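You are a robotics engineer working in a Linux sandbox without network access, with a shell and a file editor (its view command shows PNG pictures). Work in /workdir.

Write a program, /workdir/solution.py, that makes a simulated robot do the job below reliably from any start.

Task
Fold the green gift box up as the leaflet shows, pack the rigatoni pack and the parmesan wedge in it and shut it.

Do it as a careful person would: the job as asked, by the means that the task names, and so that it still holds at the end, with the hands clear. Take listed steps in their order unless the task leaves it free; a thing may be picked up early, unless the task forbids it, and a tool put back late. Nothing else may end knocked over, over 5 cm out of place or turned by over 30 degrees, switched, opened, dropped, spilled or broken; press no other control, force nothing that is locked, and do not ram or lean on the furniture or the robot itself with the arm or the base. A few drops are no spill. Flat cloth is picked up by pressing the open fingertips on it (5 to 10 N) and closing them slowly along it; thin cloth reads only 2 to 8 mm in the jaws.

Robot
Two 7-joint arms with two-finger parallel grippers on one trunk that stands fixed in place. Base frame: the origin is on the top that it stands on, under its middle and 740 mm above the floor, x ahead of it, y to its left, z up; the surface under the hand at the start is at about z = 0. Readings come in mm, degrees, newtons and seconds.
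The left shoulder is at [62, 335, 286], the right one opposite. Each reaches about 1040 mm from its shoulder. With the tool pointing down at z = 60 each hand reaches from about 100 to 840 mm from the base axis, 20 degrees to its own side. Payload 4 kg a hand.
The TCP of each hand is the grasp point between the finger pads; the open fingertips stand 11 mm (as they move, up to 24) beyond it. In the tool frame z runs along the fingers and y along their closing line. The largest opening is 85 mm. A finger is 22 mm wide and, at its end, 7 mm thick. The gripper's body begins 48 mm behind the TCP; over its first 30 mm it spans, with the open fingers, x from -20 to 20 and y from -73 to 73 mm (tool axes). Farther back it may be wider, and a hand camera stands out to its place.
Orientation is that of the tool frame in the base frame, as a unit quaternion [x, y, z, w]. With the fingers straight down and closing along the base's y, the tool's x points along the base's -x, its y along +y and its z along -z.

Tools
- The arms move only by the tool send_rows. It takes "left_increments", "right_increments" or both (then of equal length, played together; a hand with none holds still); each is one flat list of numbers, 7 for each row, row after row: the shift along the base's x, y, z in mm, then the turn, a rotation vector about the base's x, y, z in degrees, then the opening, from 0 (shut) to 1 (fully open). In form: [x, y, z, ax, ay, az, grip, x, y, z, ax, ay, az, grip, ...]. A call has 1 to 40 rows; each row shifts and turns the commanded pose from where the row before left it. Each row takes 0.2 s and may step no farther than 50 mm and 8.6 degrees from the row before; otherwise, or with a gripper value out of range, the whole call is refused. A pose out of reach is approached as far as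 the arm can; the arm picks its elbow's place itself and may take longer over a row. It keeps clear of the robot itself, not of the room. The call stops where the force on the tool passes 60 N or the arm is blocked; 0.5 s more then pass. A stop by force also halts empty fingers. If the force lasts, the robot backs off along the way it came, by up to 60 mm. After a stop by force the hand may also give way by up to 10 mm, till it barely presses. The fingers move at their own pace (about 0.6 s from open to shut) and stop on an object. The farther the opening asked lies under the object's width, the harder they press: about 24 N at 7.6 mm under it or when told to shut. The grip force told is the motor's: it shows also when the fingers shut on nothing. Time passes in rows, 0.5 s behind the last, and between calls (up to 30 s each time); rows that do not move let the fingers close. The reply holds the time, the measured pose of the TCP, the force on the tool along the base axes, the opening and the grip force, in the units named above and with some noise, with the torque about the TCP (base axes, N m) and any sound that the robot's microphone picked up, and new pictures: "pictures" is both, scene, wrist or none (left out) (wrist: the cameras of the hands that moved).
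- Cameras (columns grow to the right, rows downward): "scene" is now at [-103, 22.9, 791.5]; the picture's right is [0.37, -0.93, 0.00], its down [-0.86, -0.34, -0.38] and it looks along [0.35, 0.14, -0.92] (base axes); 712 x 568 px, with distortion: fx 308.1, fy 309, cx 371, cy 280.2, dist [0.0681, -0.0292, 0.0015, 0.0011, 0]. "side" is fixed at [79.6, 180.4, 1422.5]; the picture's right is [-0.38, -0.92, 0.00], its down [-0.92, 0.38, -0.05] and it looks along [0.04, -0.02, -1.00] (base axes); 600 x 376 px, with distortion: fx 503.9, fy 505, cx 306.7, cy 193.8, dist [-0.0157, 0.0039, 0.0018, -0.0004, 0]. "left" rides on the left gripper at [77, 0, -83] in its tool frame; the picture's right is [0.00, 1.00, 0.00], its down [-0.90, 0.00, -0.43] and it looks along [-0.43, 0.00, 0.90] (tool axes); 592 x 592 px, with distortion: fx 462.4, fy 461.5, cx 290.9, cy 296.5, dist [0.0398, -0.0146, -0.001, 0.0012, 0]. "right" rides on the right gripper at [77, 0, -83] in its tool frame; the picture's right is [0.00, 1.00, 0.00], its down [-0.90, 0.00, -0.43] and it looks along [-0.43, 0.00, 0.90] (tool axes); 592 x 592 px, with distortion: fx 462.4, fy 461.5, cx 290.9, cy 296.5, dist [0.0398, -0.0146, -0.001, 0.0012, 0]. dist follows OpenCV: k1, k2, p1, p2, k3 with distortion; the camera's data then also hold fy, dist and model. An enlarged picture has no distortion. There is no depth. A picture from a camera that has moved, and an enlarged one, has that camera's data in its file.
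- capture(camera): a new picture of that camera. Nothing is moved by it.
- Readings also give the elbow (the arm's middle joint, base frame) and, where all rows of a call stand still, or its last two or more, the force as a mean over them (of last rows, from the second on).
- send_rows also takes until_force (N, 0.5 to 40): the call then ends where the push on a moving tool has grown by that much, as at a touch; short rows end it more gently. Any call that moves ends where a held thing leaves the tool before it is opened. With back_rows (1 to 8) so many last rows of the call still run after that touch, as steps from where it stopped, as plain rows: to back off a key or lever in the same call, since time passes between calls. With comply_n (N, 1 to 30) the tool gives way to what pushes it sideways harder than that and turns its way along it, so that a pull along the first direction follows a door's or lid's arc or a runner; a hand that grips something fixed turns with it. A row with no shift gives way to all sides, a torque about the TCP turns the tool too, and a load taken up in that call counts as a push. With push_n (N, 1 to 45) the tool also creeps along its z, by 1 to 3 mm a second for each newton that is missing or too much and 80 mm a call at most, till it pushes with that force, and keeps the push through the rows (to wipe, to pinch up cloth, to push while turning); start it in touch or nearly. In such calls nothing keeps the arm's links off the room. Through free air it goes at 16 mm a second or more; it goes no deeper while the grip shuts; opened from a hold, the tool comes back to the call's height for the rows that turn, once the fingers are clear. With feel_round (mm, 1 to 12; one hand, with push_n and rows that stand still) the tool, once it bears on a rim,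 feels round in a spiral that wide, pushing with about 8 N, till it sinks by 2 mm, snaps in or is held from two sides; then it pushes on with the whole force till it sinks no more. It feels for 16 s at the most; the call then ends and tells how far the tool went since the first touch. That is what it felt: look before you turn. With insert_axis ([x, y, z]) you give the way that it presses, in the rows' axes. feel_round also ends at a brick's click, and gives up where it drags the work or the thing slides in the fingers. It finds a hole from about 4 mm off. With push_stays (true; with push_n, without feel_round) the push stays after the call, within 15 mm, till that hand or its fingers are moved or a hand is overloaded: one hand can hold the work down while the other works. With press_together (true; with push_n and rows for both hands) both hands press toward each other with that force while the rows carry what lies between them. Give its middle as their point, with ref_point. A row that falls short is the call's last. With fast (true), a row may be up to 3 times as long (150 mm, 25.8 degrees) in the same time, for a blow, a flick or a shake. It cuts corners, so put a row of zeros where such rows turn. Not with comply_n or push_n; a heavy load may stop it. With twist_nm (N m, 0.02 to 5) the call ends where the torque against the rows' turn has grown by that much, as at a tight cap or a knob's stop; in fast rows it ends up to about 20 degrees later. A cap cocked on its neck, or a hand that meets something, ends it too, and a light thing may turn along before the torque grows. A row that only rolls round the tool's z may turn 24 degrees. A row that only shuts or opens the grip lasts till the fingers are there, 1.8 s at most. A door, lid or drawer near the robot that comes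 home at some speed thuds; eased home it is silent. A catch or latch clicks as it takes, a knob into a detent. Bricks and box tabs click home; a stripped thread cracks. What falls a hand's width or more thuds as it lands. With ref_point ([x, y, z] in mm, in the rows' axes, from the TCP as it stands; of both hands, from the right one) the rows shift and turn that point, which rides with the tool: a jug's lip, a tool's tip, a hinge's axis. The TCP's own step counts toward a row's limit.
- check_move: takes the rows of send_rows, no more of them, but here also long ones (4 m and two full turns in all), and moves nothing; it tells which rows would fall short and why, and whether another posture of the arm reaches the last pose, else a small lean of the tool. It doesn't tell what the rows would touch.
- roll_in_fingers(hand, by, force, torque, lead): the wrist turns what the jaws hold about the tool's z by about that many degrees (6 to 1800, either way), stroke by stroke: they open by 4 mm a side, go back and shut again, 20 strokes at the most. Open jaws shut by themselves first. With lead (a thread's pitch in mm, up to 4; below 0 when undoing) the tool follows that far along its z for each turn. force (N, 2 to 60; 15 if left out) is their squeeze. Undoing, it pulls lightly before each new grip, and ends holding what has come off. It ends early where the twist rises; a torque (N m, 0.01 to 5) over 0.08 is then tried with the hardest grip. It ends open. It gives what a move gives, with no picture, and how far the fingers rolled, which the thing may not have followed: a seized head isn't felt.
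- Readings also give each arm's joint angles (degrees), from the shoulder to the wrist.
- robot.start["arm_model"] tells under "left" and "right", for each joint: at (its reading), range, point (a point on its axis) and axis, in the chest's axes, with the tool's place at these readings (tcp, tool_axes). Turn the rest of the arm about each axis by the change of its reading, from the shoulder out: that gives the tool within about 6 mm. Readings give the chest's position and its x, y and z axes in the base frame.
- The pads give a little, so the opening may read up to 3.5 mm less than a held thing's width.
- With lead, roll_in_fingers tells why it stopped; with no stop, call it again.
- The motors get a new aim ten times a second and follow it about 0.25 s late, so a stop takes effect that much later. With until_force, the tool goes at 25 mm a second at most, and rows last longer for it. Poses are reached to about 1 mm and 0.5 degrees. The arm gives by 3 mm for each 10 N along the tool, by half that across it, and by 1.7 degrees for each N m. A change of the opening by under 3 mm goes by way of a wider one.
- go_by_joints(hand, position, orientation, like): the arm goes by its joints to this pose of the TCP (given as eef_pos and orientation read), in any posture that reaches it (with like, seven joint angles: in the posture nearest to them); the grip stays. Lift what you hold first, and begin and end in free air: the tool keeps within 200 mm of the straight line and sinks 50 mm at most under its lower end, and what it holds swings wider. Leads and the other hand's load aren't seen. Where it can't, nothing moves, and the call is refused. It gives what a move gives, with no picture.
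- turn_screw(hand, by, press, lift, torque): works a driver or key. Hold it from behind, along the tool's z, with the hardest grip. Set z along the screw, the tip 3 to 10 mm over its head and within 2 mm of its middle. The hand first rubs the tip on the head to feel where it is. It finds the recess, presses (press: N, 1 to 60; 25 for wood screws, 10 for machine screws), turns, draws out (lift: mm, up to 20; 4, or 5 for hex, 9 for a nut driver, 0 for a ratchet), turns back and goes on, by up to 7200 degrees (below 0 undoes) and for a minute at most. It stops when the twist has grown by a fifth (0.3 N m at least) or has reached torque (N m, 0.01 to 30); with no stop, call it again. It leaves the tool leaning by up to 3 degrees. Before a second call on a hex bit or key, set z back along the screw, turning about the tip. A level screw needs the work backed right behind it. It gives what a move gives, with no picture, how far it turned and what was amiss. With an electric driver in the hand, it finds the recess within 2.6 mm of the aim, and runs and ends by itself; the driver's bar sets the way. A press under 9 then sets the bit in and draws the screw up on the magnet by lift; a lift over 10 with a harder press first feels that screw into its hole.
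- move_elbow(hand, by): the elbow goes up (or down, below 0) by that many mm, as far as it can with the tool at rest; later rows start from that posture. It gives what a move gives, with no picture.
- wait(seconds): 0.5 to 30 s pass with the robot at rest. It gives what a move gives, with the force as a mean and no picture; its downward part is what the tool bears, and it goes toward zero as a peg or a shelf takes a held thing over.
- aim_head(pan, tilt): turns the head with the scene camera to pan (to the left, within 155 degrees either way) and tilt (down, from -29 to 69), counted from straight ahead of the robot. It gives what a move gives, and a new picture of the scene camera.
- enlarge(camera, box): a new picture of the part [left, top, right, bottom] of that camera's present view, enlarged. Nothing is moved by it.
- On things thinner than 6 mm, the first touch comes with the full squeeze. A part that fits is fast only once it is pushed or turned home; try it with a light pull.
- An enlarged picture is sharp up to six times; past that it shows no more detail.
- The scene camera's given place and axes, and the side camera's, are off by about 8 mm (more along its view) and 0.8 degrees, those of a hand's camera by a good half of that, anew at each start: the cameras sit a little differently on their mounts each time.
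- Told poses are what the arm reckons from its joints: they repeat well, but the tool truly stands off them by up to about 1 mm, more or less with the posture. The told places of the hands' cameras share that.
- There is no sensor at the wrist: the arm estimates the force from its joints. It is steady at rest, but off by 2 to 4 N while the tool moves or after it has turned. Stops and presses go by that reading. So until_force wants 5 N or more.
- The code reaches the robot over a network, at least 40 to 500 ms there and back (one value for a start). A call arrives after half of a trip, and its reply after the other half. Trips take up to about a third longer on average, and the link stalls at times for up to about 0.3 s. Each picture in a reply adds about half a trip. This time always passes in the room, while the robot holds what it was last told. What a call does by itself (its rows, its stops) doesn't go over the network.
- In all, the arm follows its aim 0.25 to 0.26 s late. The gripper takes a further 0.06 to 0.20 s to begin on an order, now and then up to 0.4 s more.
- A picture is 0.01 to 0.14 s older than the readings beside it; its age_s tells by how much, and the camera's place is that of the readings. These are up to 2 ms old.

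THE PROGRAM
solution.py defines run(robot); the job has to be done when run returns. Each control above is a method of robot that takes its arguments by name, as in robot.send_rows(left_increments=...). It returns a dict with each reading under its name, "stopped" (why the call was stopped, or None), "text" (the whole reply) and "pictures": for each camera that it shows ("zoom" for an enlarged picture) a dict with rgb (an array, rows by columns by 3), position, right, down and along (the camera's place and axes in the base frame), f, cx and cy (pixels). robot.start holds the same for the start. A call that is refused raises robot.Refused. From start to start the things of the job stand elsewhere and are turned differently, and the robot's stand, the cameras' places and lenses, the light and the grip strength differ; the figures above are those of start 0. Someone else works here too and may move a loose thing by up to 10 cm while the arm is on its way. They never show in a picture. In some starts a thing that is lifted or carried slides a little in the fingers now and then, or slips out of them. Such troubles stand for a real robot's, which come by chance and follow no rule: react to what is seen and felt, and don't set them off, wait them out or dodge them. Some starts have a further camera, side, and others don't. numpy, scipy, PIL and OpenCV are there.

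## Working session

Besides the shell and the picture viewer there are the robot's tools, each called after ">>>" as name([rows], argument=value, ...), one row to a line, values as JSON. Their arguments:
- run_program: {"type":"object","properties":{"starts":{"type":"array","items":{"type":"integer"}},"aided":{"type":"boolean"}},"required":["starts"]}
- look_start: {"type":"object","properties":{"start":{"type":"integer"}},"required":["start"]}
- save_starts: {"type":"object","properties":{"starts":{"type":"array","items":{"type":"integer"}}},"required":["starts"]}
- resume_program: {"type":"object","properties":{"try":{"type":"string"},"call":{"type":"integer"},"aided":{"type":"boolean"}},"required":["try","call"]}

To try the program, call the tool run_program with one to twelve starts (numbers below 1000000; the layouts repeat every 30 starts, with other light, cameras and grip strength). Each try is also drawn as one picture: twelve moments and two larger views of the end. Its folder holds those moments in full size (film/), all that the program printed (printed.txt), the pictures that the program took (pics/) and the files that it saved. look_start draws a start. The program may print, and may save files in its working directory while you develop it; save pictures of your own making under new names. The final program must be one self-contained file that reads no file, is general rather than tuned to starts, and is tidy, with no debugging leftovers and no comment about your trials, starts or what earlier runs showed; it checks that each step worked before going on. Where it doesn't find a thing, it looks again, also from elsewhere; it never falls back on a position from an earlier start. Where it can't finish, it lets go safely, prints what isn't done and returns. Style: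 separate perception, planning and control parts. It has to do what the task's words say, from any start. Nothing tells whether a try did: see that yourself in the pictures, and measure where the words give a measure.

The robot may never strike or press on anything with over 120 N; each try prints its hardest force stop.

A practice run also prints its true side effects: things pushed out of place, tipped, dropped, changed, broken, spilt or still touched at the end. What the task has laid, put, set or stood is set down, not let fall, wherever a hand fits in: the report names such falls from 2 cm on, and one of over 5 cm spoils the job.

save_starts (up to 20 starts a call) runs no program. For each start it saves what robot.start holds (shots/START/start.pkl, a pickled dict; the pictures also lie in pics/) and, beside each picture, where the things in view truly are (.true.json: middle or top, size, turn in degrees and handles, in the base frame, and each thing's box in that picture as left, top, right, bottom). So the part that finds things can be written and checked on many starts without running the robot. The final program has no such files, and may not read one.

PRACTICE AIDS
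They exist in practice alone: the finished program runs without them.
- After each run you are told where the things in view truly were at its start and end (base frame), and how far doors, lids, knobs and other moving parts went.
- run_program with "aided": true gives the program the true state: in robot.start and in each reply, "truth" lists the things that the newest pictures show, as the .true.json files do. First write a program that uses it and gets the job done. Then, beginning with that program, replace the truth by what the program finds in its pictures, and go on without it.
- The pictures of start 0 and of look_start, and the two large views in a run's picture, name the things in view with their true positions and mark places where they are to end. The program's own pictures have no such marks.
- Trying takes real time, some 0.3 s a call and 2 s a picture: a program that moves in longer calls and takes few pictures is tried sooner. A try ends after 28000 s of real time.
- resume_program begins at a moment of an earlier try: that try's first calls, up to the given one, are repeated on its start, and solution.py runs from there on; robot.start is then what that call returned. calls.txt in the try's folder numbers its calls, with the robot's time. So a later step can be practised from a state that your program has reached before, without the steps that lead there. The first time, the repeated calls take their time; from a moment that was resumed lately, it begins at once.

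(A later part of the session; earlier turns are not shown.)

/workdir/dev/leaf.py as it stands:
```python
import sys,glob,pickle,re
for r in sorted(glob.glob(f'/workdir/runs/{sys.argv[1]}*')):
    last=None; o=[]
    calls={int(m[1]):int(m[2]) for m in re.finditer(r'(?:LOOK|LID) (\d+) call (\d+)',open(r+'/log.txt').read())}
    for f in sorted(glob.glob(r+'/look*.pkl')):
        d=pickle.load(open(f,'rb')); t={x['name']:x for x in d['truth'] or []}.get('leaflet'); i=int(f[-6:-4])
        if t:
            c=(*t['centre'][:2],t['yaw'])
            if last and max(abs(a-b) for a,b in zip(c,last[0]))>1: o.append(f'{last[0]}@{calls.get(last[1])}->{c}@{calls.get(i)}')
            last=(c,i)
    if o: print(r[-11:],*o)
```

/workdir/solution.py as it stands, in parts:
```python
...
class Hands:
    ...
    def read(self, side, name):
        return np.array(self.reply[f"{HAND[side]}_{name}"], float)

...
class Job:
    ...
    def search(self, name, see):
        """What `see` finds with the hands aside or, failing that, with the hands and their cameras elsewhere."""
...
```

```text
truly, at the start (base frame, mm): green gift box middle [100.0, 176.0, 2.0], turned -82.0 degrees; rigatoni pack middle [367.0, 356.0, 10.0], turned 12.0 degrees; green gift box inside top [104.0, 176.0, 3.0], turned -82.0 degrees; parmesan wedge middle [275.0, -83.0, 9.0], turned 1.0 degrees; leaflet middle [516.0, 63.0, 133.0], turned -88.0 degrees; green gift box right lid wing middle [282.0, 100.0, 2.0], turned to 0.0 degrees (shut 90.0, open 0.0); green gift box tuck flap middle [347.0, 211.0, 2.0], turned to -0.0 degrees (shut 90.0, open 0.0); green gift box right back ear middle [199.0, 80.0, 2.0], turned to 0.0 degrees (shut 90.0, open 0.0); green gift box lid middle [268.0, 200.0, 2.0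], turned to -0.0 degrees (shut 90.0, open 0.0); green gift box back wall middle [185.0, 188.0, 2.0], turned to -0.0 degrees (shut 90.0, open 0.0); green gift box left lid wing middle [254.0, 299.0, 2.0], turned to 0.0 degrees (shut 90.0, open 0.0); green gift box right inner wall middle [127.0, -11.0, 2.0], turned to 0.0 degrees (shut 90.0, open 0.0); green gift box right wall top middle [122.0, 23.0, 2.0], turned to 0.0 degrees (shut 90.0, open 0.0); green gift box right outer wall middle [117.0, 57.0, 2.0], turned to -0.0 degrees (shut 90.0, open 0.0); green gift box left back ear middle [168.0, 295.0, 2.0], turned to 0.0 degrees (shut 90.0, open 0.0)
truly, at the end (base frame, mm): green gift box middle [301.0, -1.0, 2.0], turned -90.0 degrees; rigatoni pack middle [302.0, 1.0, 13.0], turned 91.0 degrees; parmesan wedge middle [307.0, 16.0, 31.0], turned 90.0 degrees; green gift box left wall top middle [302.0, 84.0, 65.0], turned to 88.0 degrees (shut 90.0, open 0.0); green gift box right wall top middle [301.0, -86.0, 65.0], turned to 88.7 degrees (shut 90.0, open 0.0); green gift box left outer wall middle [302.0, 88.0, 33.0], turned to 89.6 degrees (shut 90.0, open 0.0); green gift box left front ear middle [271.0, 85.0, 32.0], turned to 89.5 degrees (shut 90.0, open 0.0); green gift box left lid wing middle [303.0, 75.0, 39.0], turned to 93.7 degrees (shut 90.0, open 0.0); green gift box left inner wall middle [302.0, 81.0, 34.0], turned to 91.3 degrees (shut 90.0, open 0.0); green gift box left back ear middle [331.0, 84.0, 31.0], turned to 89.5 degrees (shut 90.0, open 0.0); green gift box right outer wall middle [301.0, -89.0, 33.0], turned to 89.6 degrees (shut 90.0, open 0.0); green gift box right front ear middle [270.0, -86.0, 32.0], turned to 89.5 degrees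 (shut 90.0, open 0.0); green gift box right lid wing middle [302.0, -76.0, 39.0], turned to 95.3 degrees (shut 90.0, open 0.0); green gift box right inner wall middle [301.0, -82.0, 34.0], turned to 90.6 degrees (shut 90.0, open 0.0); green gift box right back ear middle [330.0, -86.0, 31.0], turned to 89.5 degrees (shut 90.0, open 0.0); green gift box lid middle [301.0, -1.0, 62.0], turned to 91.3 degrees (shut 90.0, open 0.0)
truly, parts that move: green gift box right lid wing turns from 90 (shut) to 0 (open) degrees: 0 at the start, 0 to 160.2 on the way, 95.3 at the end; green gift box tuck flap turns from 90 (shut) to 0 (open) degrees: -0 at the start, -6.5 to 119.5 on the way, 88.3 at the end; green gift box right back ear turns from 90 (shut) to 0 (open) degrees: 0 at the start, -27.9 to 147.5 on the way, 89.5 at the end; green gift box lid turns from 90 (shut) to 0 (open) degrees: -0 at the start, -42.5 to 91.3 on the way, 91.3 at the end; green gift box back wall turns from 90 (shut) to 0 (open) degrees: -0 at the start, -0.1 to 148.3 on the way, 91.2 at the end; green gift box left lid wing turns from 90 (shut) to 0 (open) degrees: 0 at the start, -7 to 157.1 on the way, 93.7 at the end; green gift box right inner wall turns from 90 (shut) to 0 (open) degrees: 0 at the start, 0 to 139.7 on the way, 90.6 at the end; green gift box right wall top turns from 90 (shut) to 0 (open) degrees: 0 at the start, 0 to 91 on the way, 88.7 at the end
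The box is folded, packed and shut.

start 3042: the program ran to its end; ended at 1133 s after 453 calls; force stops 0; side effects: none; picture: runs/080_start3042/film.png
truly, at the start (base frame, mm): green gift box middle [128.0, 131.0, 2.0], turned -108.0 degrees; rigatoni pack middle [298.0, 370.0, 10.0], turned -100.0 degrees; green gift box inside top [132.0, 130.0, 3.0], turned -108.0 degrees; parmesan wedge middle [367.0, -130.0, 9.0], turned 98.0 degrees; leaflet middle [505.0, 181.0, 133.0], turned -89.0 degrees; green gift box tuck flap middle [366.0, 53.0, 2.0], turned to -0.0 degrees (shut 90.0, open 0.0); green gift box lid middle [289.0, 78.0, 2.0], turned to -0.0 degrees (shut 90.0, open 0.0); green gift box right lid wing middle [258.0, -17.0, 2.0], turned to 0.0 degrees (shut 90.0, open 0.0); green gift box left lid wing middle [321.0, 173.0, 2.0], turned to 0.0 degrees (shut 90.0, open 0.0); green gift box back wall middle [210.0, 104.0, 2.0], turned to -0.0 degrees (shut 90.0, open 0.0); green gift box right back ear middle [174.0, 1.0, 2.0], turned to 0.0 degrees (shut 90.0, open 0.0); green gift box left back ear middle [242.0, 208.0, 2.0], turned to 0.0 degrees (shut 90.0, open 0.0); green gift box right outer wall middle [91.0, 17.0, 2.0], turned to -0.0 degrees (shut 90.0, open 0.0); green gift box right wall top middle [80.0, -16.0, 2.0], turned to 0.0 degrees (shut 90.0, open 0.0); green gift box left inner wall middle [187.0, 311.0, 2.0], turned to 0.0 degrees (shut 90.0, open 0.0); green gift box right inner wall middle [69.0, -49.0, 2.0], turned to 0.0 degrees (shut 90.0, open 0.0)
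truly, at the end (base frame, mm): green gift box middle [300.0, 0.0, 2.0], turned -91.0 degrees; rigatoni pack middle [299.0, -5.0, 13.0], turned 87.0 degrees; green gift box inside top [304.0, 0.0, 3.0], turned -91.0 degrees; parmesan wedge middle [306.0, 17.0, 31.0], turned 87.0 degrees; green gift box left wall top middle [301.0, 85.0, 65.0], turned to 89.6 degrees (shut 90.0, open 0.0); green gift box right wall top middle [300.0, -85.0, 65.0], turned to 89.7 degrees (shut 90.0, open 0.0); green gift box left outer wall middle [301.0, 89.0, 33.0], turned to 89.6 degrees (shut 90.0, open 0.0); green gift box left front ear middle [271.0, 85.0, 32.0], turned to 89.5 degrees (shut 90.0, open 0.0); green gift box left lid wing middle [302.0, 75.0, 39.0], turned to 94.8 degrees (shut 90.0, open 0.0); green gift box left inner wall middle [301.0, 81.0, 34.0], turned to 89.8 degrees (shut 90.0, open 0.0); green gift box left back ear middle [331.0, 85.0, 31.0], turned to 89.5 degrees (shut 90.0, open 0.0); green gift box right outer wall middle [300.0, -89.0, 33.0], turned to 89.6 degrees (shut 90.0, open 0.0); green gift box right lid wing middle [301.0, -75.0, 39.0], turned to 94.6 degrees (shut 90.0, open 0.0); green gift box right front ear middle [269.0, -85.0, 32.0], turned to 89.5 degrees (shut 90.0, open 0.0); green gift box right inner wall middle [300.0, -81.0, 34.0], turned to 89.6 degrees (shut 90.0, open 0.0); green gift box right back ear middle [329.0, -85.0, 31.0], turned to 89.5 degrees (shut 90.0, open 0.0)
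truly, parts that move: green gift box tuck flap turns from 90 (shut) to 0 (open) degrees: -0 at the start, -6.8 to 119 on the way, 88.3 at the end; green gift box lid turns from 90 (shut) to 0 (open) degrees: -0 at the start, -43 to 91.3 on the way, 91.3 at the end; green gift box right lid wing turns from 90 (shut) to 0 (open) degrees: 0 at the start, 0 to 159.4 on the way, 94.6 at the end; green gift box left lid wing turns from 90 (shut) to 0 (open) degrees: 0 at the start, -4.5 to 159.3 on the way, 94.8 at the end; green gift box back wall turns from 90 (shut) to 0 (open) degrees: -0 at the start, -0.1 to 149.5 on the way, 91.2 at the end; green gift box right back ear turns from 90 (shut) to 0 (open) degrees: 0 at the start, -33.3 to 147.4 on the way, 89.5 at the end; green gift box left back ear turns from 90 (shut) to 0 (open) degrees: 0 at the start, -33.3 to 147.6 on the way, 89.5 at the end; green gift box right outer wall turns from 90 (shut) to 0 (open) degrees: -0 at the start, -0.1 to 90.5 on the way, 89.6 at the end
The box is folded, packed and shut.

start 3018: the program ran to its end; ended at 1118 s after 443 calls; force stops 0; side effects: none; picture: runs/080_start3018/film.png
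truly, at the start (base frame, mm): green gift box middle [110.0, -117.0, 2.0], turned -88.0 degrees; rigatoni pack middle [177.0, 226.0, 10.0], turned -142.0 degrees; green gift box inside top [114.0, -117.0, 3.0], turned -88.0 degrees; parmesan wedge middle [292.0, -472.0, 9.0], turned -169.0 degrees; green gift box tuck flap middle [359.0, -109.0, 2.0], turned to -0.0 degrees (shut 90.0, open 0.0); green gift box left lid wing middle [276.0, -11.0, 2.0], turned to 0.0 degrees (shut 90.0, open 0.0); leaflet middle [519.0, -194.0, 133.0], turned -92.0 degrees; green gift box lid middle [279.0, -111.0, 2.0], turned to -0.0 degrees (shut 90.0, open 0.0); green gift box left back ear middle [190.0, -6.0, 2.0], turned to 0.0 degrees (shut 90.0, open 0.0); green gift box back wall middle [196.0, -114.0, 2.0], turned to -0.0 degrees (shut 90.0, open 0.0); green gift box right lid wing middle [283.0, -212.0, 2.0], turned to 0.0 degrees (shut 90.0, open 0.0); green gift box right back ear middle [198.0, -223.0, 2.0], turned to 0.0 degrees (shut 90.0, open 0.0); green gift box left outer wall middle [106.0, 3.0, 2.0], turned to -0.0 degrees (shut 90.0, open 0.0); green gift box left wall top middle [105.0, 38.0, 2.0], turned to 0.0 degrees (shut 90.0, open 0.0); green gift box left inner wall middle [104.0, 72.0, 2.0], turned to 0.0 degrees (shut 90.0, open 0.0); green gift box right outer wall middle [114.0, -237.0, 2.0], turned to -0.0 degrees (shut 90.0, open 0.0)
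truly, at the end (base frame, mm): green gift box middle [294.0, -4.0, 2.0], turned -89.0 degrees; rigatoni pack middle [294.0, -3.0, 13.0], turned 90.0 degrees; green gift box inside top [298.0, -4.0, 3.0], turned -89.0 degrees; parmesan wedge middle [299.0, -13.0, 31.0], turned -88.0 degrees; green gift box left wall top middle [293.0, 82.0, 64.0], turned to 91.1 degrees (shut 90.0, open 0.0); green gift box right wall top middle [296.0, -89.0, 65.0], turned to 88.9 degrees (shut 90.0, open 0.0); green gift box left outer wall middle [293.0, 85.0, 33.0], turned to 89.6 degrees (shut 90.0, open 0.0); green gift box left lid wing middle [294.0, 72.0, 39.0], turned to 94.1 degrees (shut 90.0, open 0.0); green gift box left front ear middle [262.0, 81.0, 32.0], turned to 89.5 degrees (shut 90.0, open 0.0); green gift box left inner wall middle [293.0, 78.0, 33.0], turned to 88.2 degrees (shut 90.0, open 0.0); green gift box left back ear middle [322.0, 82.0, 31.0], turned to 89.5 degrees (shut 90.0, open 0.0); green gift box right outer wall middle [296.0, -92.0, 33.0], turned to 89.6 degrees (shut 90.0, open 0.0); green gift box right lid wing middle [296.0, -78.0, 39.0], turned to 95.3 degrees (shut 90.0, open 0.0); green gift box right front ear middle [265.0, -89.0, 32.0], turned to 89.5 degrees (shut 90.0, open 0.0); green gift box right inner wall middle [295.0, -85.0, 34.0], turned to 90.5 degrees (shut 90.0, open 0.0); green gift box right back ear middle [325.0, -88.0, 31.0], turned to 89.5 degrees (shut 90.0, open 0.0)
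truly, parts that move: green gift box tuck flap turns from 90 (shut) to 0 (open) degrees: -0 at the start, -6.6 to 117.9 on the way, 88.3 at the end; green gift box left lid wing turns from 90 (shut) to 0 (open) degrees: 0 at the start, 0 to 158.2 on the way, 94.1 at the end; green gift box lid turns from 90 (shut) to 0 (open) degrees: -0 at the start, -43.4 to 91.3 on the way, 91.3 at the end; green gift box left back ear turns from 90 (shut) to 0 (open) degrees: 0 at the start, -32.4 to 146.9 on the way, 89.5 at the end; green gift box back wall turns from 90 (shut) to 0 (open) degrees: -0 at the start, -0.1 to 149.3 on the way, 91.2 at the end; green gift box right lid wing turns from 90 (shut) to 0 (open) degrees: 0 at the start, -11.1 to 160.2 on the way, 95.3 at the end; green gift box right back ear turns from 90 (shut) to 0 (open) degrees: 0 at the start, -32.4 to 147.3 on the way, 89.5 at the end; green gift box left outer wall turns from 90 (shut) to 0 (open) degrees: -0 at the start, -0.1 to 90.5 on the way, 89.6 at the end
The box is folded, packed and shut.

start 3024: the program ran to its end; ended at 1374 s after 472 calls; force stops 0; side effects: none; picture: runs/080_start3024/film.png
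truly, at the start (base frame, mm): green gift box middle [48.0, 167.0, 2.0], turned -58.0 degrees; rigatoni pack middle [318.0, 478.0, 10.0], turned 77.0 degrees; green gift box inside top [51.0, 169.0, 3.0], turned -58.0 degrees; parmesan wedge middle [306.0, -4.0, 9.0], turned 88.0 degrees; leaflet middle [468.0, 176.0, 133.0], turned -85.0 degrees; green gift box right lid wing middle [245.0, 171.0, 2.0], turned to 0.0 degrees (shut 90.0, open 0.0); green gift box right back ear middle [177.0, 119.0, 2.0], turned to 0.0 degrees (shut 90.0, open 0.0); green gift box right inner wall middle [148.0, 6.0, 2.0], turned to 0.0 degrees (shut 90.0, open 0.0); green gift box right wall top middle [130.0, 35.0, 2.0], turned to 0.0 degrees (shut 90.0, open 0.0); green gift box right outer wall middle [111.0, 65.0, 2.0], turned to -0.0 degrees (shut 90.0, open 0.0); green gift box lid middle [192.0, 256.0, 2.0], turned to -0.0 degrees (shut 90.0, open 0.0); green gift box tuck flap middle [260.0, 298.0, 2.0], turned to -0.0 degrees (shut 90.0, open 0.0); green gift box back wall middle [120.0, 212.0, 2.0], turned to -0.0 degrees (shut 90.0, open 0.0); green gift box right front ear middle [34.0, 30.0, 2.0], turned to -0.0 degrees (shut 90.0, open 0.0)
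truly, at the end (base frame, mm): green gift box middle [278.0, -1.0, 2.0], turned -90.0 degrees; rigatoni pack middle [279.0, 6.0, 13.0], turned -90.0 degrees; green gift box inside top [282.0, -1.0, 3.0], turned -90.0 degrees; parmesan wedge middle [281.0, 17.0, 31.0], turned 91.0 degrees; green gift box left wall top middle [278.0, 84.0, 65.0], turned to 89.8 degrees (shut 90.0, open 0.0); green gift box right wall top middle [278.0, -86.0, 65.0], turned to 89.2 degrees (shut 90.0, open 0.0); green gift box left outer wall middle [278.0, 88.0, 33.0], turned to 89.6 degrees (shut 90.0, open 0.0); green gift box left lid wing middle [279.0, 74.0, 39.0], turned to 94.2 degrees (shut 90.0, open 0.0); green gift box left inner wall middle [278.0, 80.0, 34.0], turned to 89.5 degrees (shut 90.0, open 0.0); leaflet middle [468.0, 176.0, 133.0], turned -85.0 degrees; green gift box left front ear middle [247.0, 84.0, 32.0], turned to 89.5 degrees (shut 90.0, open 0.0); green gift box left back ear middle [307.0, 84.0, 31.0], turned to 89.5 degrees (shut 90.0, open 0.0); green gift box right outer wall middle [278.0, -90.0, 33.0], turned to 89.6 degrees (shut 90.0, open 0.0); green gift box right lid wing middle [279.0, -76.0, 39.0], turned to 94.6 degrees (shut 90.0, open 0.0); green gift box right inner wall middle [278.0, -82.0, 34.0], turned to 90.2 degrees (shut 90.0, open 0.0); green gift box right front ear middle [248.0, -86.0, 32.0], turned to 89.5 degrees (shut 90.0, open 0.0)
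truly, parts that move: green gift box right lid wing turns from 90 (shut) to 0 (open) degrees: 0 at the start, -7.8 to 159.7 on the way, 94.6 at the end; green gift box right back ear turns from 90 (shut) to 0 (open) degrees: 0 at the start, -27.8 to 147.7 on the way, 89.4 at the end; green gift box right inner wall turns from 90 (shut) to 0 (open) degrees: 0 at the start, 0 to 137.8 on the way, 90.2 at the end; green gift box right wall top turns from 90 (shut) to 0 (open) degrees: 0 at the start, -0.8 to 91.3 on the way, 89.2 at the end; green gift box right outer wall turns from 90 (shut) to 0 (open) degrees: -0 at the start, -4.6 to 90.5 on the way, 89.6 at the end; green gift box lid turns from 90 (shut) to 0 (open) degrees: -0 at the start, -41.5 to 91.3 on the way, 91.3 at the end; green gift box tuck flap turns from 90 (shut) to 0 (open) degrees: -0 at the start, -7.2 to 121.2 on the way, 88.3 at the end; green gift box back wall turns from 90 (shut) to 0 (open) degrees: -0 at the start, -0.1 to 148.1 on the way, 91.2 at the end
The box is folded, packed and shut.
```

```bash
cd /workdir && python3 /tmp/leaf.py 080 | cut -c1-70; for d in runs/080_*; do echo "$d: $(grep -ci 'thud' $d/calls.txt) thuds; $(cat $d/printed.txt | tr '\n' '|' | cut -c1-200)"; done; cmp solution.py dev/final_080.py && echo same
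```

```text
3015 001_scene.png 15 leaflet shift px [-0.    0.09] background [-0.01
3016 001_scene.png 54 leaflet shift px [-0.02 -0.03] background [ 0.  
3017 001_scene.png 49 leaflet shift px [ 0.03 -0.05] background [0.   
3018 001_scene.png 12 leaflet shift px [0.06 0.1 ] background [-0.05 -
3019 001_scene.png 20 leaflet shift px [0.   0.01] background [ 0.01 -
3021 001_scene.png 22 leaflet shift px [-0.02  0.08] background [-0.  
3023 001_scene.png 18 leaflet shift px [0.02 0.03] background [-0.  0.
3024 001_scene.png 9 leaflet shift px [ 0.09 -0.23] background [ 0.02 
3025 001_scene.png 24 leaflet shift px [0.17 0.  ] background [0.02 0.
3027 001_scene.png 52 leaflet shift px [ 0.05 -0.  ] background [0. 0.
3029 001_scene.png 52 leaflet shift px [-0.07  0.02] background [-0.03
3042 001_scene.png 14 leaflet shift px [-0.06  0.04] background [0.04 
runs/080_start3015: 0 thuds; shut the lid: the box has moved|The box is folded, packed and shut.|
runs/080_start3016: 0 thuds; The box is folded, packed and shut.|
runs/080_start3017: 0 thuds; The box is folded, packed and shut.|
runs/080_start3018: 0 thuds; The box is folded, packed and shut.|
runs/080_start3019: 0 thuds; The box is folded, packed and shut.|
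runs/080_start3021: 0 thuds; take the parmesan wedge out of the blank's way: stopped in row 6 (right hand): the held thing left the tool; the commanded pose is now the measured one|The box is folded, packed and shut.|
runs/080_start3023: 0 thuds; The box is folded, packed and shut.|
runs/080_start3024: 0 thuds; The box is folded, packed and shut.|
runs/080_start3025: 0 thuds; The box is folded, packed and shut.|
runs/080_start3027: 0 thuds; The box is folded, packed and shut.|
runs/080_start3029: 0 thuds; The box is folded, packed and shut.|
runs/080_start3042: 0 thuds; The box is folded, packed and shut.|
same
```

View /workdir/runs/080_start3015/film.png

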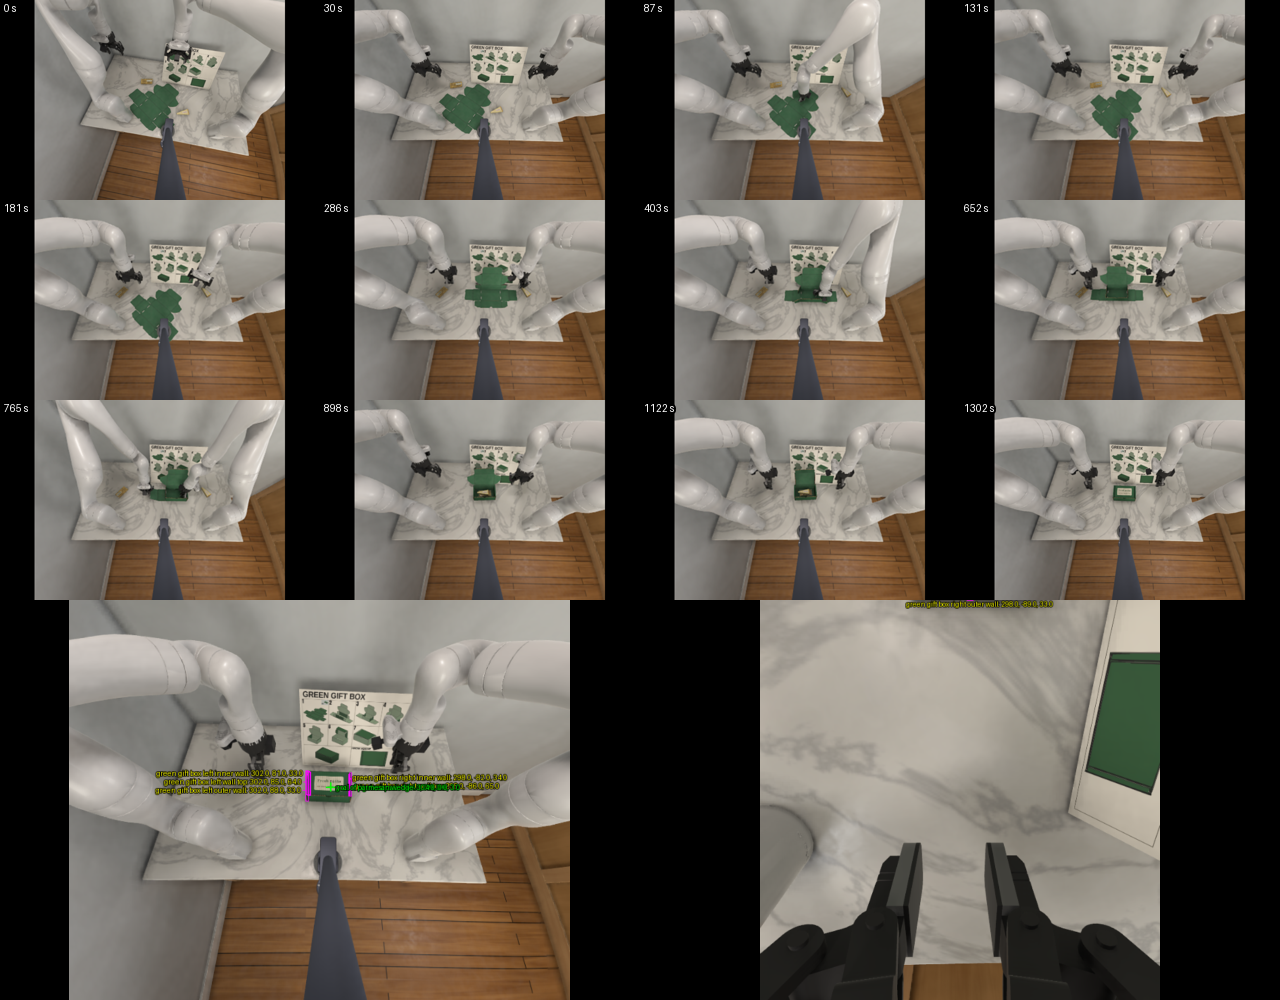

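View /workdir/runs/080_start3021/film.png

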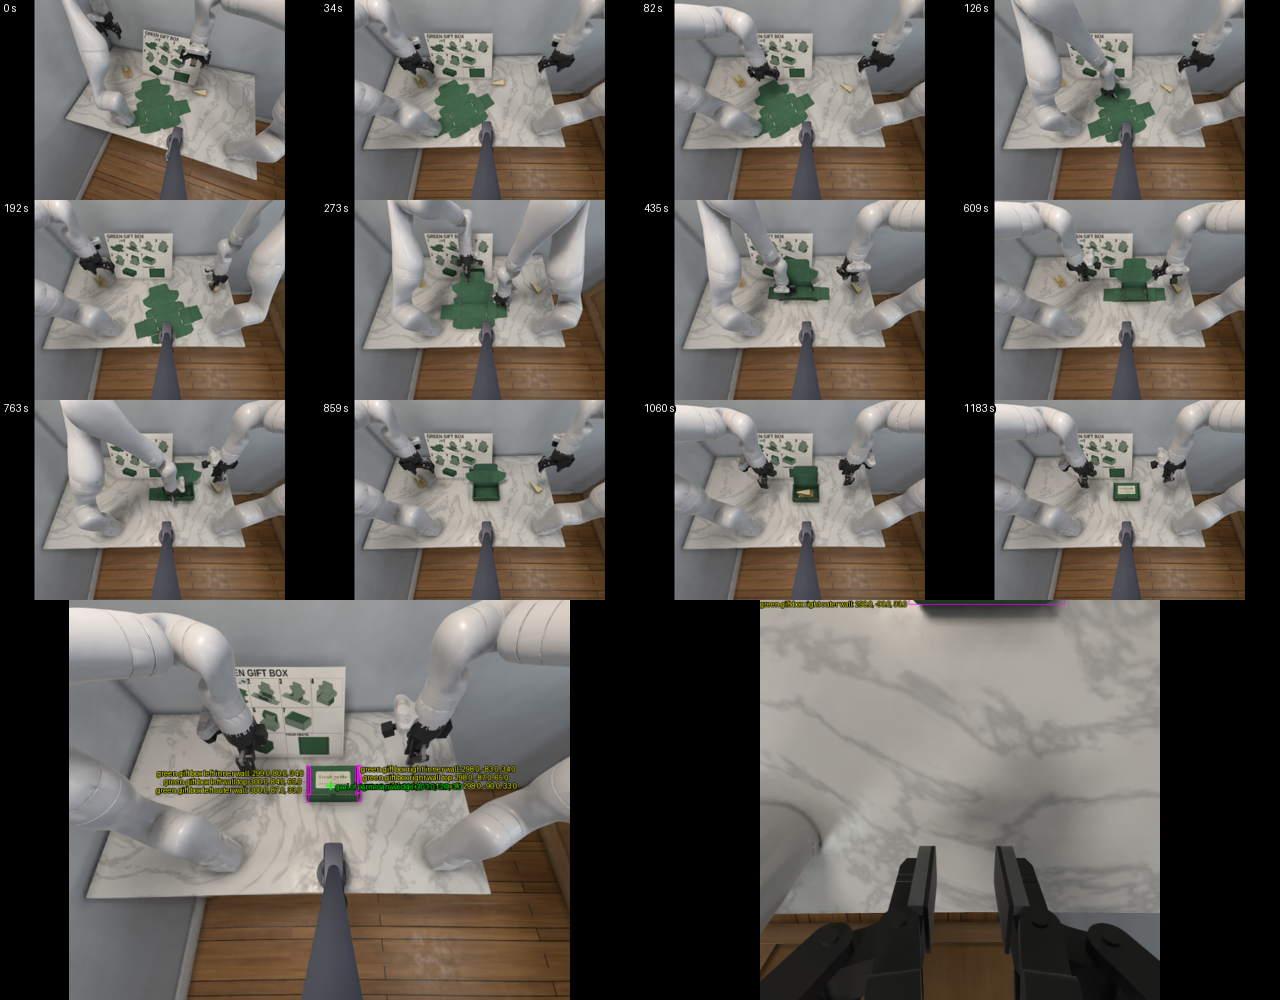

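```bash
cd /workdir && grep -n "has moved" -B14 -A6 solution.py | head -70; echo; grep -n "left the tool" -B3 -A3 runs/080_start3021/calls.txt | cut -c1-260; head -3 runs/080_start3015/calls.txt | cut -c1-260; ls runs/080_start3015/pics | grep scene.png | tail -22 | tr '\n' ' '
```

```text
1530-        seen = self.eyes.box([self.box.folded(expected or {})], creases)
1531-        if not seen:
1532-            raise Trouble("the box is not to be seen")
1533-        self.box, self.view = seen
1534-
1535-    def step_back_and_look(self, expected=None, creases=()):
1536-        stand_by(self.hands, {LEFT: None, RIGHT: None})
1537-        self.look(expected, creases)
1538-
1539-    def look_while_held(self):
1540-        """Makes sure that the holding hand found the box where it was seen before."""
1541-        before = self.box
1542-        self.look()
1543-        if self.box.distance(before) > 10.0 or abs(self.box.yaw - before.yaw) > 5.0:
1544:            raise Trouble("the box has moved")
1545-
1546-    def raised(self, panel):
1547-        """How far a panel is folded, by its cut edge in the last picture; 0 where that does not stand up."""
1548-        box, share = scan_rims(self.view, self.box, {panel: np.arange(24.0, 131.0, 2.0)})
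1549-        if share < 0.25:
1550-            return 0.0

1 1.2 s aim_head
2 5.0 s send_rows
3 12.4 s go_by_joints
000_scene.png 001_scene.png 009_scene.png 012_scene.png 017_scene.png 086_scene.png 
```

```bash
cd /workdir && grep -n "#" solution.py | cut -c1-150 | head -70; echo; grep -n "print(" solution.py; grep -n "^import\|^from" solution.py; python3 - <<'P'
import ast,re
src=open('solution.py').read(); t=ast.parse(src)
names=[n.name for n in ast.walk(t) if isinstance(n,(ast.FunctionDef,ast.ClassDef))]
for n in t.body:
    if isinstance(n,ast.Assign):
        for x in ast.walk(n.targets[0]):
            if isinstance(x,ast.Name): names.append(x.id)
print('unused:',[n for n in names if len(re.findall(r'\b'+n+r'\b',src))<2])
print([l.strip() for l in src.split('\n') if re.search(r'\b(trial|earlier run|practice|debug|TODO|aided)\b',l,re.I)])
P
```

```text
26:# ---------------------------------------------------------------------------------------------
27:# Control: hand poses, rows, touch
28:# ---------------------------------------------------------------------------------------------
29:# A hand pose is the vector [x, y, z, lean_x, lean_y, facing, gap]: the middle between the ends of
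30:# the fingers, the degrees by which the wrist leans toward +x and +y, the heading of the hand's
31:# camera (counted on without wrapping, so that the wrist never turns through its stop) and the
32:# opening in mm.
39:# Farther out than this, the arm may come near a wall of the room.
231:# ---------------------------------------------------------------------------------------------
232:# The box: panels, creases and where they stand
233:# ---------------------------------------------------------------------------------------------
234:# Box frame: the origin lies under the middle of the floor, u points to the lid, v to the left.
352:# What goes into the box, in the order of packing: its outline round its centre of area, whether it is
353:# pale, the height of the finger ends when they grip it, the least and the most that the grip then
354:# reads, and the height and opening at which the fingers let go of it between the walls.
360:# The leaflet stands behind the work and leans back; its lowest pictures seem to lie so far behind its foot.
362:# Food whose middle keeps so far before that foot clears the leaflet, also where that stands askew.
366:# ---------------------------------------------------------------------------------------------
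367:# Perception: what the pictures show
368:# ---------------------------------------------------------------------------------------------
726:# ---------------------------------------------------------------------------------------------
727:# Planning: hand poses and paths
728:# ---------------------------------------------------------------------------------------------
751:# For each fold angle of an ear: the height of the fingers, their leans along u and v and their facing.
752:# They keep the gripper's linkage off the ear's top edge. Under the lid's wing a back ear is only reached from the side.
758:# Joint angles at which the wrist, not the elbow, makes the hand lean sideways.
983:# ---------------------------------------------------------------------------------------------
984:# The steps of the job
985:# ---------------------------------------------------------------------------------------------
1446:# ---------------------------------------------------------------------------------------------
1447:# The job: stages, each of which looks, acts and checks
1448:# ---------------------------------------------------------------------------------------------
1449:# A stage's `states` are the folds that it may leave behind when it breaks off.
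1453:# The y of the box while a side wall is rolled. The arm can lean out there without its elbow passing the table's side.

1502:                print(f"{stage.name}: {trouble}")
1830:            print(f"Not done: {stage.name}, and what comes after it.")
1833:        print("The box is folded, packed and shut.")
2:import re
3:from collections import namedtuple
4:from contextlib import suppress
5:from itertools import product
7:import cv2
8:import numpy as np
9:from scipy.ndimage import map_coordinates
10:from scipy.optimize import least_squares
11:from scipy.spatial.transform import Rotation
unused: ['run']
['todo = self._subdivided(paths, step, turn)', 'while len(next(iter(todo.values()))):', 'rows = {f"{HAND[side]}_increments": self._rows([self.aim[side], *line[:40]]) for side, line in todo.items()}', 'self.aim |= {side: line[:40][-1] for side, line in todo.items()}', 'todo = {side: line[40:] for side, line in todo.items()}', 'self._check_reach(lines, todo)', 'todo = self._subdivided(aims | {side: line[row - 1:] for side, line in todo.items()}, step, turn)', 'todo = [wall for wall, ear in ears.items() if self.raised(ear) < 76.0]', 'if 1 in todo:', 'for wall in todo:']
```

```bash
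cd /workdir && ls runs/080_start3015 runs/080_start3015/film; ls runs/080_start3015/pics | grep png | tr '\n' ' '; echo; awk '$2>880' runs/080_start3015/calls.txt | awk '{printf "%s:%s:%s ", $1,$2,$4}' | cut -c1-3500; echo; grep -n "def shut_lid\|def shut\|def .*lid" solution.py; grep -n "look_while_held" solution.py
```

```text
runs/080_start3015:
calls.txt
film
film.png
pics
printed.txt
solution.py

runs/080_start3015/film:
00_0s.png
01_30s.png
02_87s.png
03_131s.png
04_181s.png
05_286s.png
06_403s.png
07_652s.png
08_765s.png
09_898s.png
10_1122s.png
11_1302s.png
000_left.png 000_right.png 000_scene.png 000_side.png 001_scene.png 009_scene.png 010_zoom.png 012_scene.png 014_left.png 016_right.png 017_scene.png 022_right.png 024_right.png 039_right.png 041_zoom.png 053_zoom.png 064_zoom.png 066_left.png 067_right.png 070_left.png 071_right.png 073_left.png 074_right.png 082_zoom.png 086_scene.png 088_left.png 093_left.png 095_left.png 112_left.png 114_right.png 122_zoom.png 139_zoom.png 163_zoom.png 189_zoom.png 198_zoom.png 203_zoom.png 229_zoom.png 237_zoom.png 244_zoom.png 269_zoom.png 274_zoom.png 284_zoom.png 292_zoom.png 298_zoom.png 326_zoom.png 335_zoom.png 340_zoom.png 372_zoom.png 379_zoom.png 385_left.png 387_left.png 389_left.png 397_zoom.png 407_zoom.png 409_right.png 411_right.png 413_right.png 421_zoom.png 431_zoom.png 438_zoom.png 446_zoom.png 453_zoom.png 461_zoom.png 465_left.png 467_zoom.png 475_zoom.png 482_zoom.png 494_left.png 496_zoom.png 502_zoom.png 511_zoom.png 515_left.png 517_zoom.png 526_zoom.png 532_zoom.png 544_left.png 546_zoom.png 551_zoom.png 577_left.png 579_zoom.png 
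370:880.7:send_rows 371:881.6:move_elbow 372:883.7:send_rows 373:883.7:enlarge 374:887.0:send_rows 375:888.6:send_rows 376:889.8:send_rows 377:891.3:send_rows 378:893.0:send_rows 379:894.8:send_rows 380:898.2:go_by_joints 381:900.1:send_rows 382:900.1:enlarge 383:902.1:send_rows 384:907.3:go_by_joints 385:917.1:go_by_joints 386:919.0:send_rows 387:921.3:send_rows 388:923.2:send_rows 389:923.3:enlarge 390:925.5:send_rows 391:929.7:send_rows 392:940.2:wait 393:943.2:send_rows 394:945.0:send_rows 395:946.7:send_rows 396:946.7:enlarge 397:947.9:send_rows 398:962.1:go_by_joints 399:976.5:go_by_joints 400:978.6:send_rows 401:981.1:send_rows 402:983.1:send_rows 403:983.1:enlarge 404:985.3:send_rows 405:989.5:send_rows 406:1000.0:wait 407:1003.0:send_rows 408:1004.7:send_rows 409:1006.4:send_rows 410:1006.5:enlarge 411:1007.7:send_rows 412:1021.8:go_by_joints 413:1026.4:send_rows 414:1026.5:capture 415:1030.6:send_rows 416:1030.7:enlarge 417:1031.7:send_rows 418:1041.4:go_by_joints 419:1043.4:send_rows 420:1044.5:send_rows 421:1045.7:send_rows 422:1047.5:send_rows 423:1049.0:send_rows 424:1049.1:enlarge 425:1050.3:send_rows 426:1060.0:go_by_joints 427:1069.8:go_by_joints 428:1071.7:send_rows 429:1073.8:send_rows 430:1073.8:enlarge 431:1076.1:send_rows 432:1078.4:send_rows 433:1079.8:send_rows 434:1083.4:send_rows 435:1087.9:wait 436:1089.8:send_rows 437:1091.6:send_rows 438:1092.6:send_rows 439:1093.7:send_rows 440:1095.3:send_rows 441:1099.9:send_rows 442:1099.9:capture 443:1104.2:send_rows 444:1104.3:enlarge 445:1105.3:send_rows 446:1122.0:go_by_joints 447:1123.7:send_rows 448:1125.3:send_rows 449:1125.3:enlarge 450:1128.5:send_rows 451:1135.5:go_by_joints 452:1136.2:send_rows 453:1137.0:send_rows 454:1140.8:go_by_joints 455:1141.5:send_rows 456:1146.8:go_by_joints 457:1148.4:send_rows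 458:1148.4:enlarge 459:1151.9:send_rows 460:1157.1:go_by_joints 461:1159.0:send_rows 462:1159.0:capture 463:1162.8:send_rows 464:1162.8:enlarge 465:1163.8:send_rows 466:1173.5:go_by_joints 467:1175.5:send_rows 468:1176.7:send_rows 469:1178.0:send_rows 470:1179.6:send_rows 471:1181.1:send_rows 472:1181.2:enlarge 473:1182.3:send_rows 474:1187.6:go_by_joints 475:1197.4:go_by_joints 476:1199.2:send_rows 477:1201.2:send_rows 478:1201.3:enlarge 479:1203.6:send_rows 480:1206.2:send_rows 481:1208.7:send_rows 482:1212.2:send_rows 483:1216.7:wait 484:1218.6:send_rows 485:1220.4:send_rows 486:1221.4:send_rows 487:1222.9:send_rows 488:1225.1:send_rows 489:1229.6:send_rows 490:1229.7:capture 491:1233.7:send_rows 492:1233.8:enlarge 493:1234.8:send_rows 494:1238.0:go_by_joints 495:1239.8:send_rows 496:1242.0:send_rows 497:1242.1:enlarge 498:1244.6:send_rows 499:1247.2:send_rows 500:1248.3:send_rows 501:1251.3:send_rows 502:1252.5:send_rows 503:1253.7:send_rows 504:1255.4:send_rows 505:1257.1:send_rows 506:1258.5:send_rows 507:1260.0:send_rows 508:1261.6:send_rows 509:1263.2:send_rows 510:1264.5:send_rows 511:1266.2:send_rows 512:1266.9:send_rows 513:1267.7:send_rows 514:1283.2:wait 515:1285.3:send_rows 516:1286.3:send_rows 517:1287.3:send_rows 518:1288.8:send_rows 519:1290.3:send_rows 520:1291.7:go_by_joints 521:1296.2:send_rows 522:1296.3:capture 523:1300.4:send_rows 524:1300.5:enlarge 525:1301.6:send_rows 

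691:    def lid(self, box, camera):
783:def lid_pose(box, side, back, lid, lean=0.0, depth=-9.5, gap=0.0, du=0.0):
796:def tuck_pinch(box, side, facing, lid, lean, above=9.0, gap=0.0):
812:def lid_held_at(box, pose):
824:def tuck_end_push(box, side, lid, ahead=0.0):
835:def lid_angle(box):
840:def corner_pose(box, side, lid, tuck, on_lid, on_tuck, clear=0.0):
849:def hook_pose(box, side, lid, lean, on_lid=12.0, gap=FULL_GAP):
867:def lid_hold_pose(box, side):
1153:def hold_lid_down(hands, box, side):
1181:def guide_lid(hands, box, side, *points):
1186:def bend_lid_back(hands, box, side):
1202:def pinch_lid(hands, box, side):
1231:def carry_by_lid(hands, goal, side):
1405:def push_lid_back(hands, box, side):
1436:def press_lid(hands, box, side):
1620:    def slide(self, shift_of, u):
1633:    def slide_to_middle(self, y=0.0):
1781:    def hold_for_lid(self, side, facing):
1786:    def look_at_lid(self):
1795:    def ready_lid(self):
1810:    def shut(self):
1539:    def look_while_held(self):
1657:            self.look_while_held()
1702:        self.look_while_held()
1737:        self.look_while_held()
1784:        self.look_while_held()
```

```bash
cd /workdir && sed -n 1778,1834p solution.py; python3 - <<'P'
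from PIL import Image, ImageDraw
d='runs/080_start3015/pics/'
ns=['461_zoom','467_zoom','475_zoom','482_zoom','496_zoom','502_zoom','511_zoom','517_zoom']
W=Image.new('RGB',(1600,800))
for i,n in enumerate(ns):
    im=Image.open(d+n+'.png').convert('RGB'); im.thumbnail((400,400)); ImageDraw.Draw(im).text((4,4),n,fill='red'); W.paste(im,((i%4)*400,(i//4)*400))
W.save('/tmp/ev3015.png')
P
```

```text
        if self.raised(wing) < 84.0:
            raise Trouble("the wing does not stay across the lid")

    def hold_for_lid(self, side, facing):
        stand_by(self.hands, {side: facing, -side: 90.0})
        hold_wall_top(self.hands, self.box, -side)
        self.look_while_held()

    def look_at_lid(self):
        """Finds how the lid and its tuck flap stand, from the side, and then the box from above."""
        if self.hands.aim[LEFT][2] < 100.0:
            self.hands.move({LEFT: withdrawn(self.hands.aim[LEFT], 100.0)})
        stand_by(self.hands, {LEFT: 90.0, RIGHT: None})
        self.hands.move({LEFT: profile_pose(self.box, LEFT), RIGHT: shifted(self.hands.aim[RIGHT], y=-100.0)})
        self.box = self.eyes.lid(self.box, HAND[LEFT])
        self.step_back_and_look()

    def ready_lid(self):
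        """Leaves the lid leaning back, with its tuck flap bent forward."""
        hands = self.hands
        if lid_angle(self.box) > 95.0:
            self.hold_for_lid(RIGHT, -170.0)
            push_lid_back(hands, self.box, RIGHT)
            self.look_at_lid()
        self.bring(self.station_x(85.0), 0.0)
        self.hold_for_lid(RIGHT, -90.0)
        pinch_tuck(hands, self.box, RIGHT, -90.0)
        crease_tuck(hands, self.box, RIGHT)
        self.look_at_lid()
        if self.box.folds["tuck"] < 35.0:
            raise Trouble("the tuck flap does not stay bent")

    def shut(self):
        hands = self.hands
        self.look_at_lid()
        if lid_angle(self.box) >= SHUT or tucked_in(self.box):
            self.hold_for_lid(RIGHT, -90.0)
            hands.move({RIGHT: withdrawn(hook_pose(self.box, RIGHT, self.box.folds["lid"], 14.0, 44.0, 30.0), 40.0)})
        else:
            self.ready_lid()
            self.hold_for_lid(RIGHT, -90.0)
            steer_tuck_in(hands, self.box, RIGHT)
        press_lid(hands, self.box, RIGHT)
        self.look_at_lid()
        if lid_angle(self.box) < SHUT:
            raise Trouble("the lid is not shut")


def run(robot):
    job = Job(robot)
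    for stage in job.stages():
        if not job.attempt(stage):
            print(f"Not done: {stage.name}, and what comes after it.")
            break
    else:
        print("The box is folded, packed and shut.")
    job.leave()
```

View /tmp/ev3015.png

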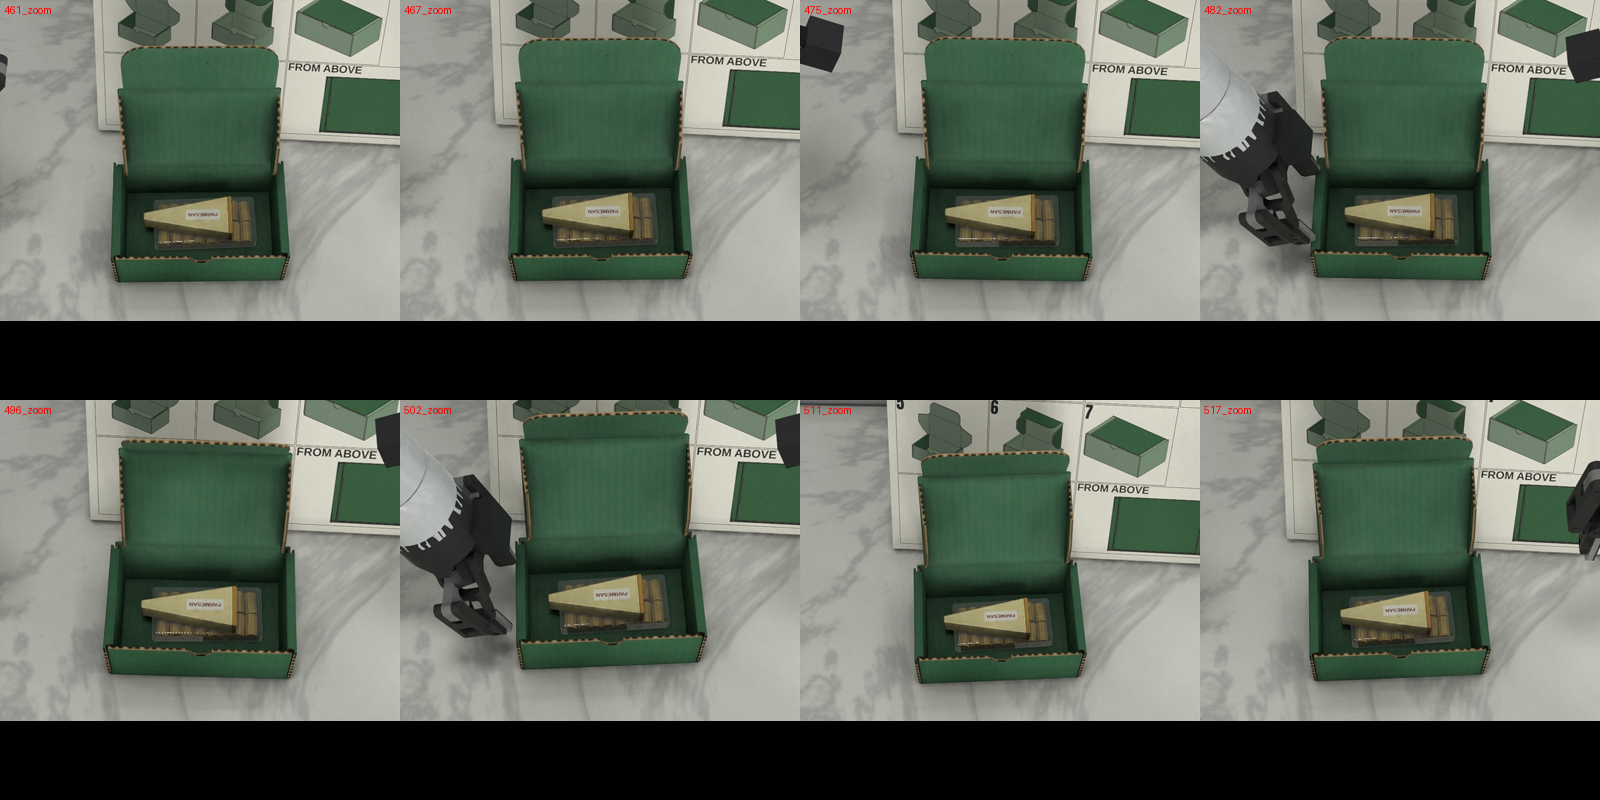

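```bash
cd /workdir; for n in $(ls runs | cut -c1-3 | sort -u | awk '$1>=55'); do d=$(ls -d runs/${n}_* | head -1); echo "$n: $(ls -d runs/${n}_* | wc -l) tries; truth-uses $(grep -c 'truth' $d/solution.py); last: $(tail -1 $d/printed.txt | cut -c1-70); $(basename $d)"; done
```

```text
055: 6 tries; truth-uses 6; last: done 427; 055_start14
056: 10 tries; truth-uses 6; last: done 446; 056_start0
057: 12 tries; truth-uses 6; last: done 425; 057_start1
058: 12 tries; truth-uses 6; last: done 537; 058_start42
059: 1 tries; truth-uses 6; last: ; 059_start58
060: 1 tries; truth-uses 6; last: fold the back wall: the back wall does not stand; 060_start58
061: 1 tries; truth-uses 6; last: ; 061_start58
062: 12 tries; truth-uses 6; last: done 429; 062_start60
063: 12 tries; truth-uses 6; last: done 455; 063_start100
064: 1 tries; truth-uses 6; last: up [ -2.  30.  -2. 132.  15.  27.  21.] [270.  343.  650.1] [367. 330.; 064_start95
065: 12 tries; truth-uses 6; last: done 457; 065_start120
066: 12 tries; truth-uses 6; last: done 89; 066_start112
067: 1 tries; truth-uses 6; last: ; 067_start148
068: 1 tries; truth-uses 6; last: True; 068_start148
069: 1 tries; truth-uses 6; last: True; 069_start130
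070: 1 tries; truth-uses 6; last: True; 070_start148
071: 1 tries; truth-uses 6; last: True; 071_start148
072: 1 tries; truth-uses 6; last: <run_path>.Trouble: right hand out of reach, approached as far as the ; 072_start148
073: 1 tries; truth-uses 6; last: True; 073_start148
074: 12 tries; truth-uses 0; last: The box is folded, packed and shut.; 074_start181
075: 9 tries; truth-uses 0; last: The box is folded, packed and shut.; 075_start3000
076: 1 tries; truth-uses 7; last: ; 076_start3012
077: 1 tries; truth-uses 6; last: True; 077_start148
078: 1 tries; truth-uses 6; last: True; 078_start148
079: 1 tries; truth-uses 6; last: ; 079_start193
080: 12 tries; truth-uses 0; last: The box is folded, packed and shut.; 080_start3015
```

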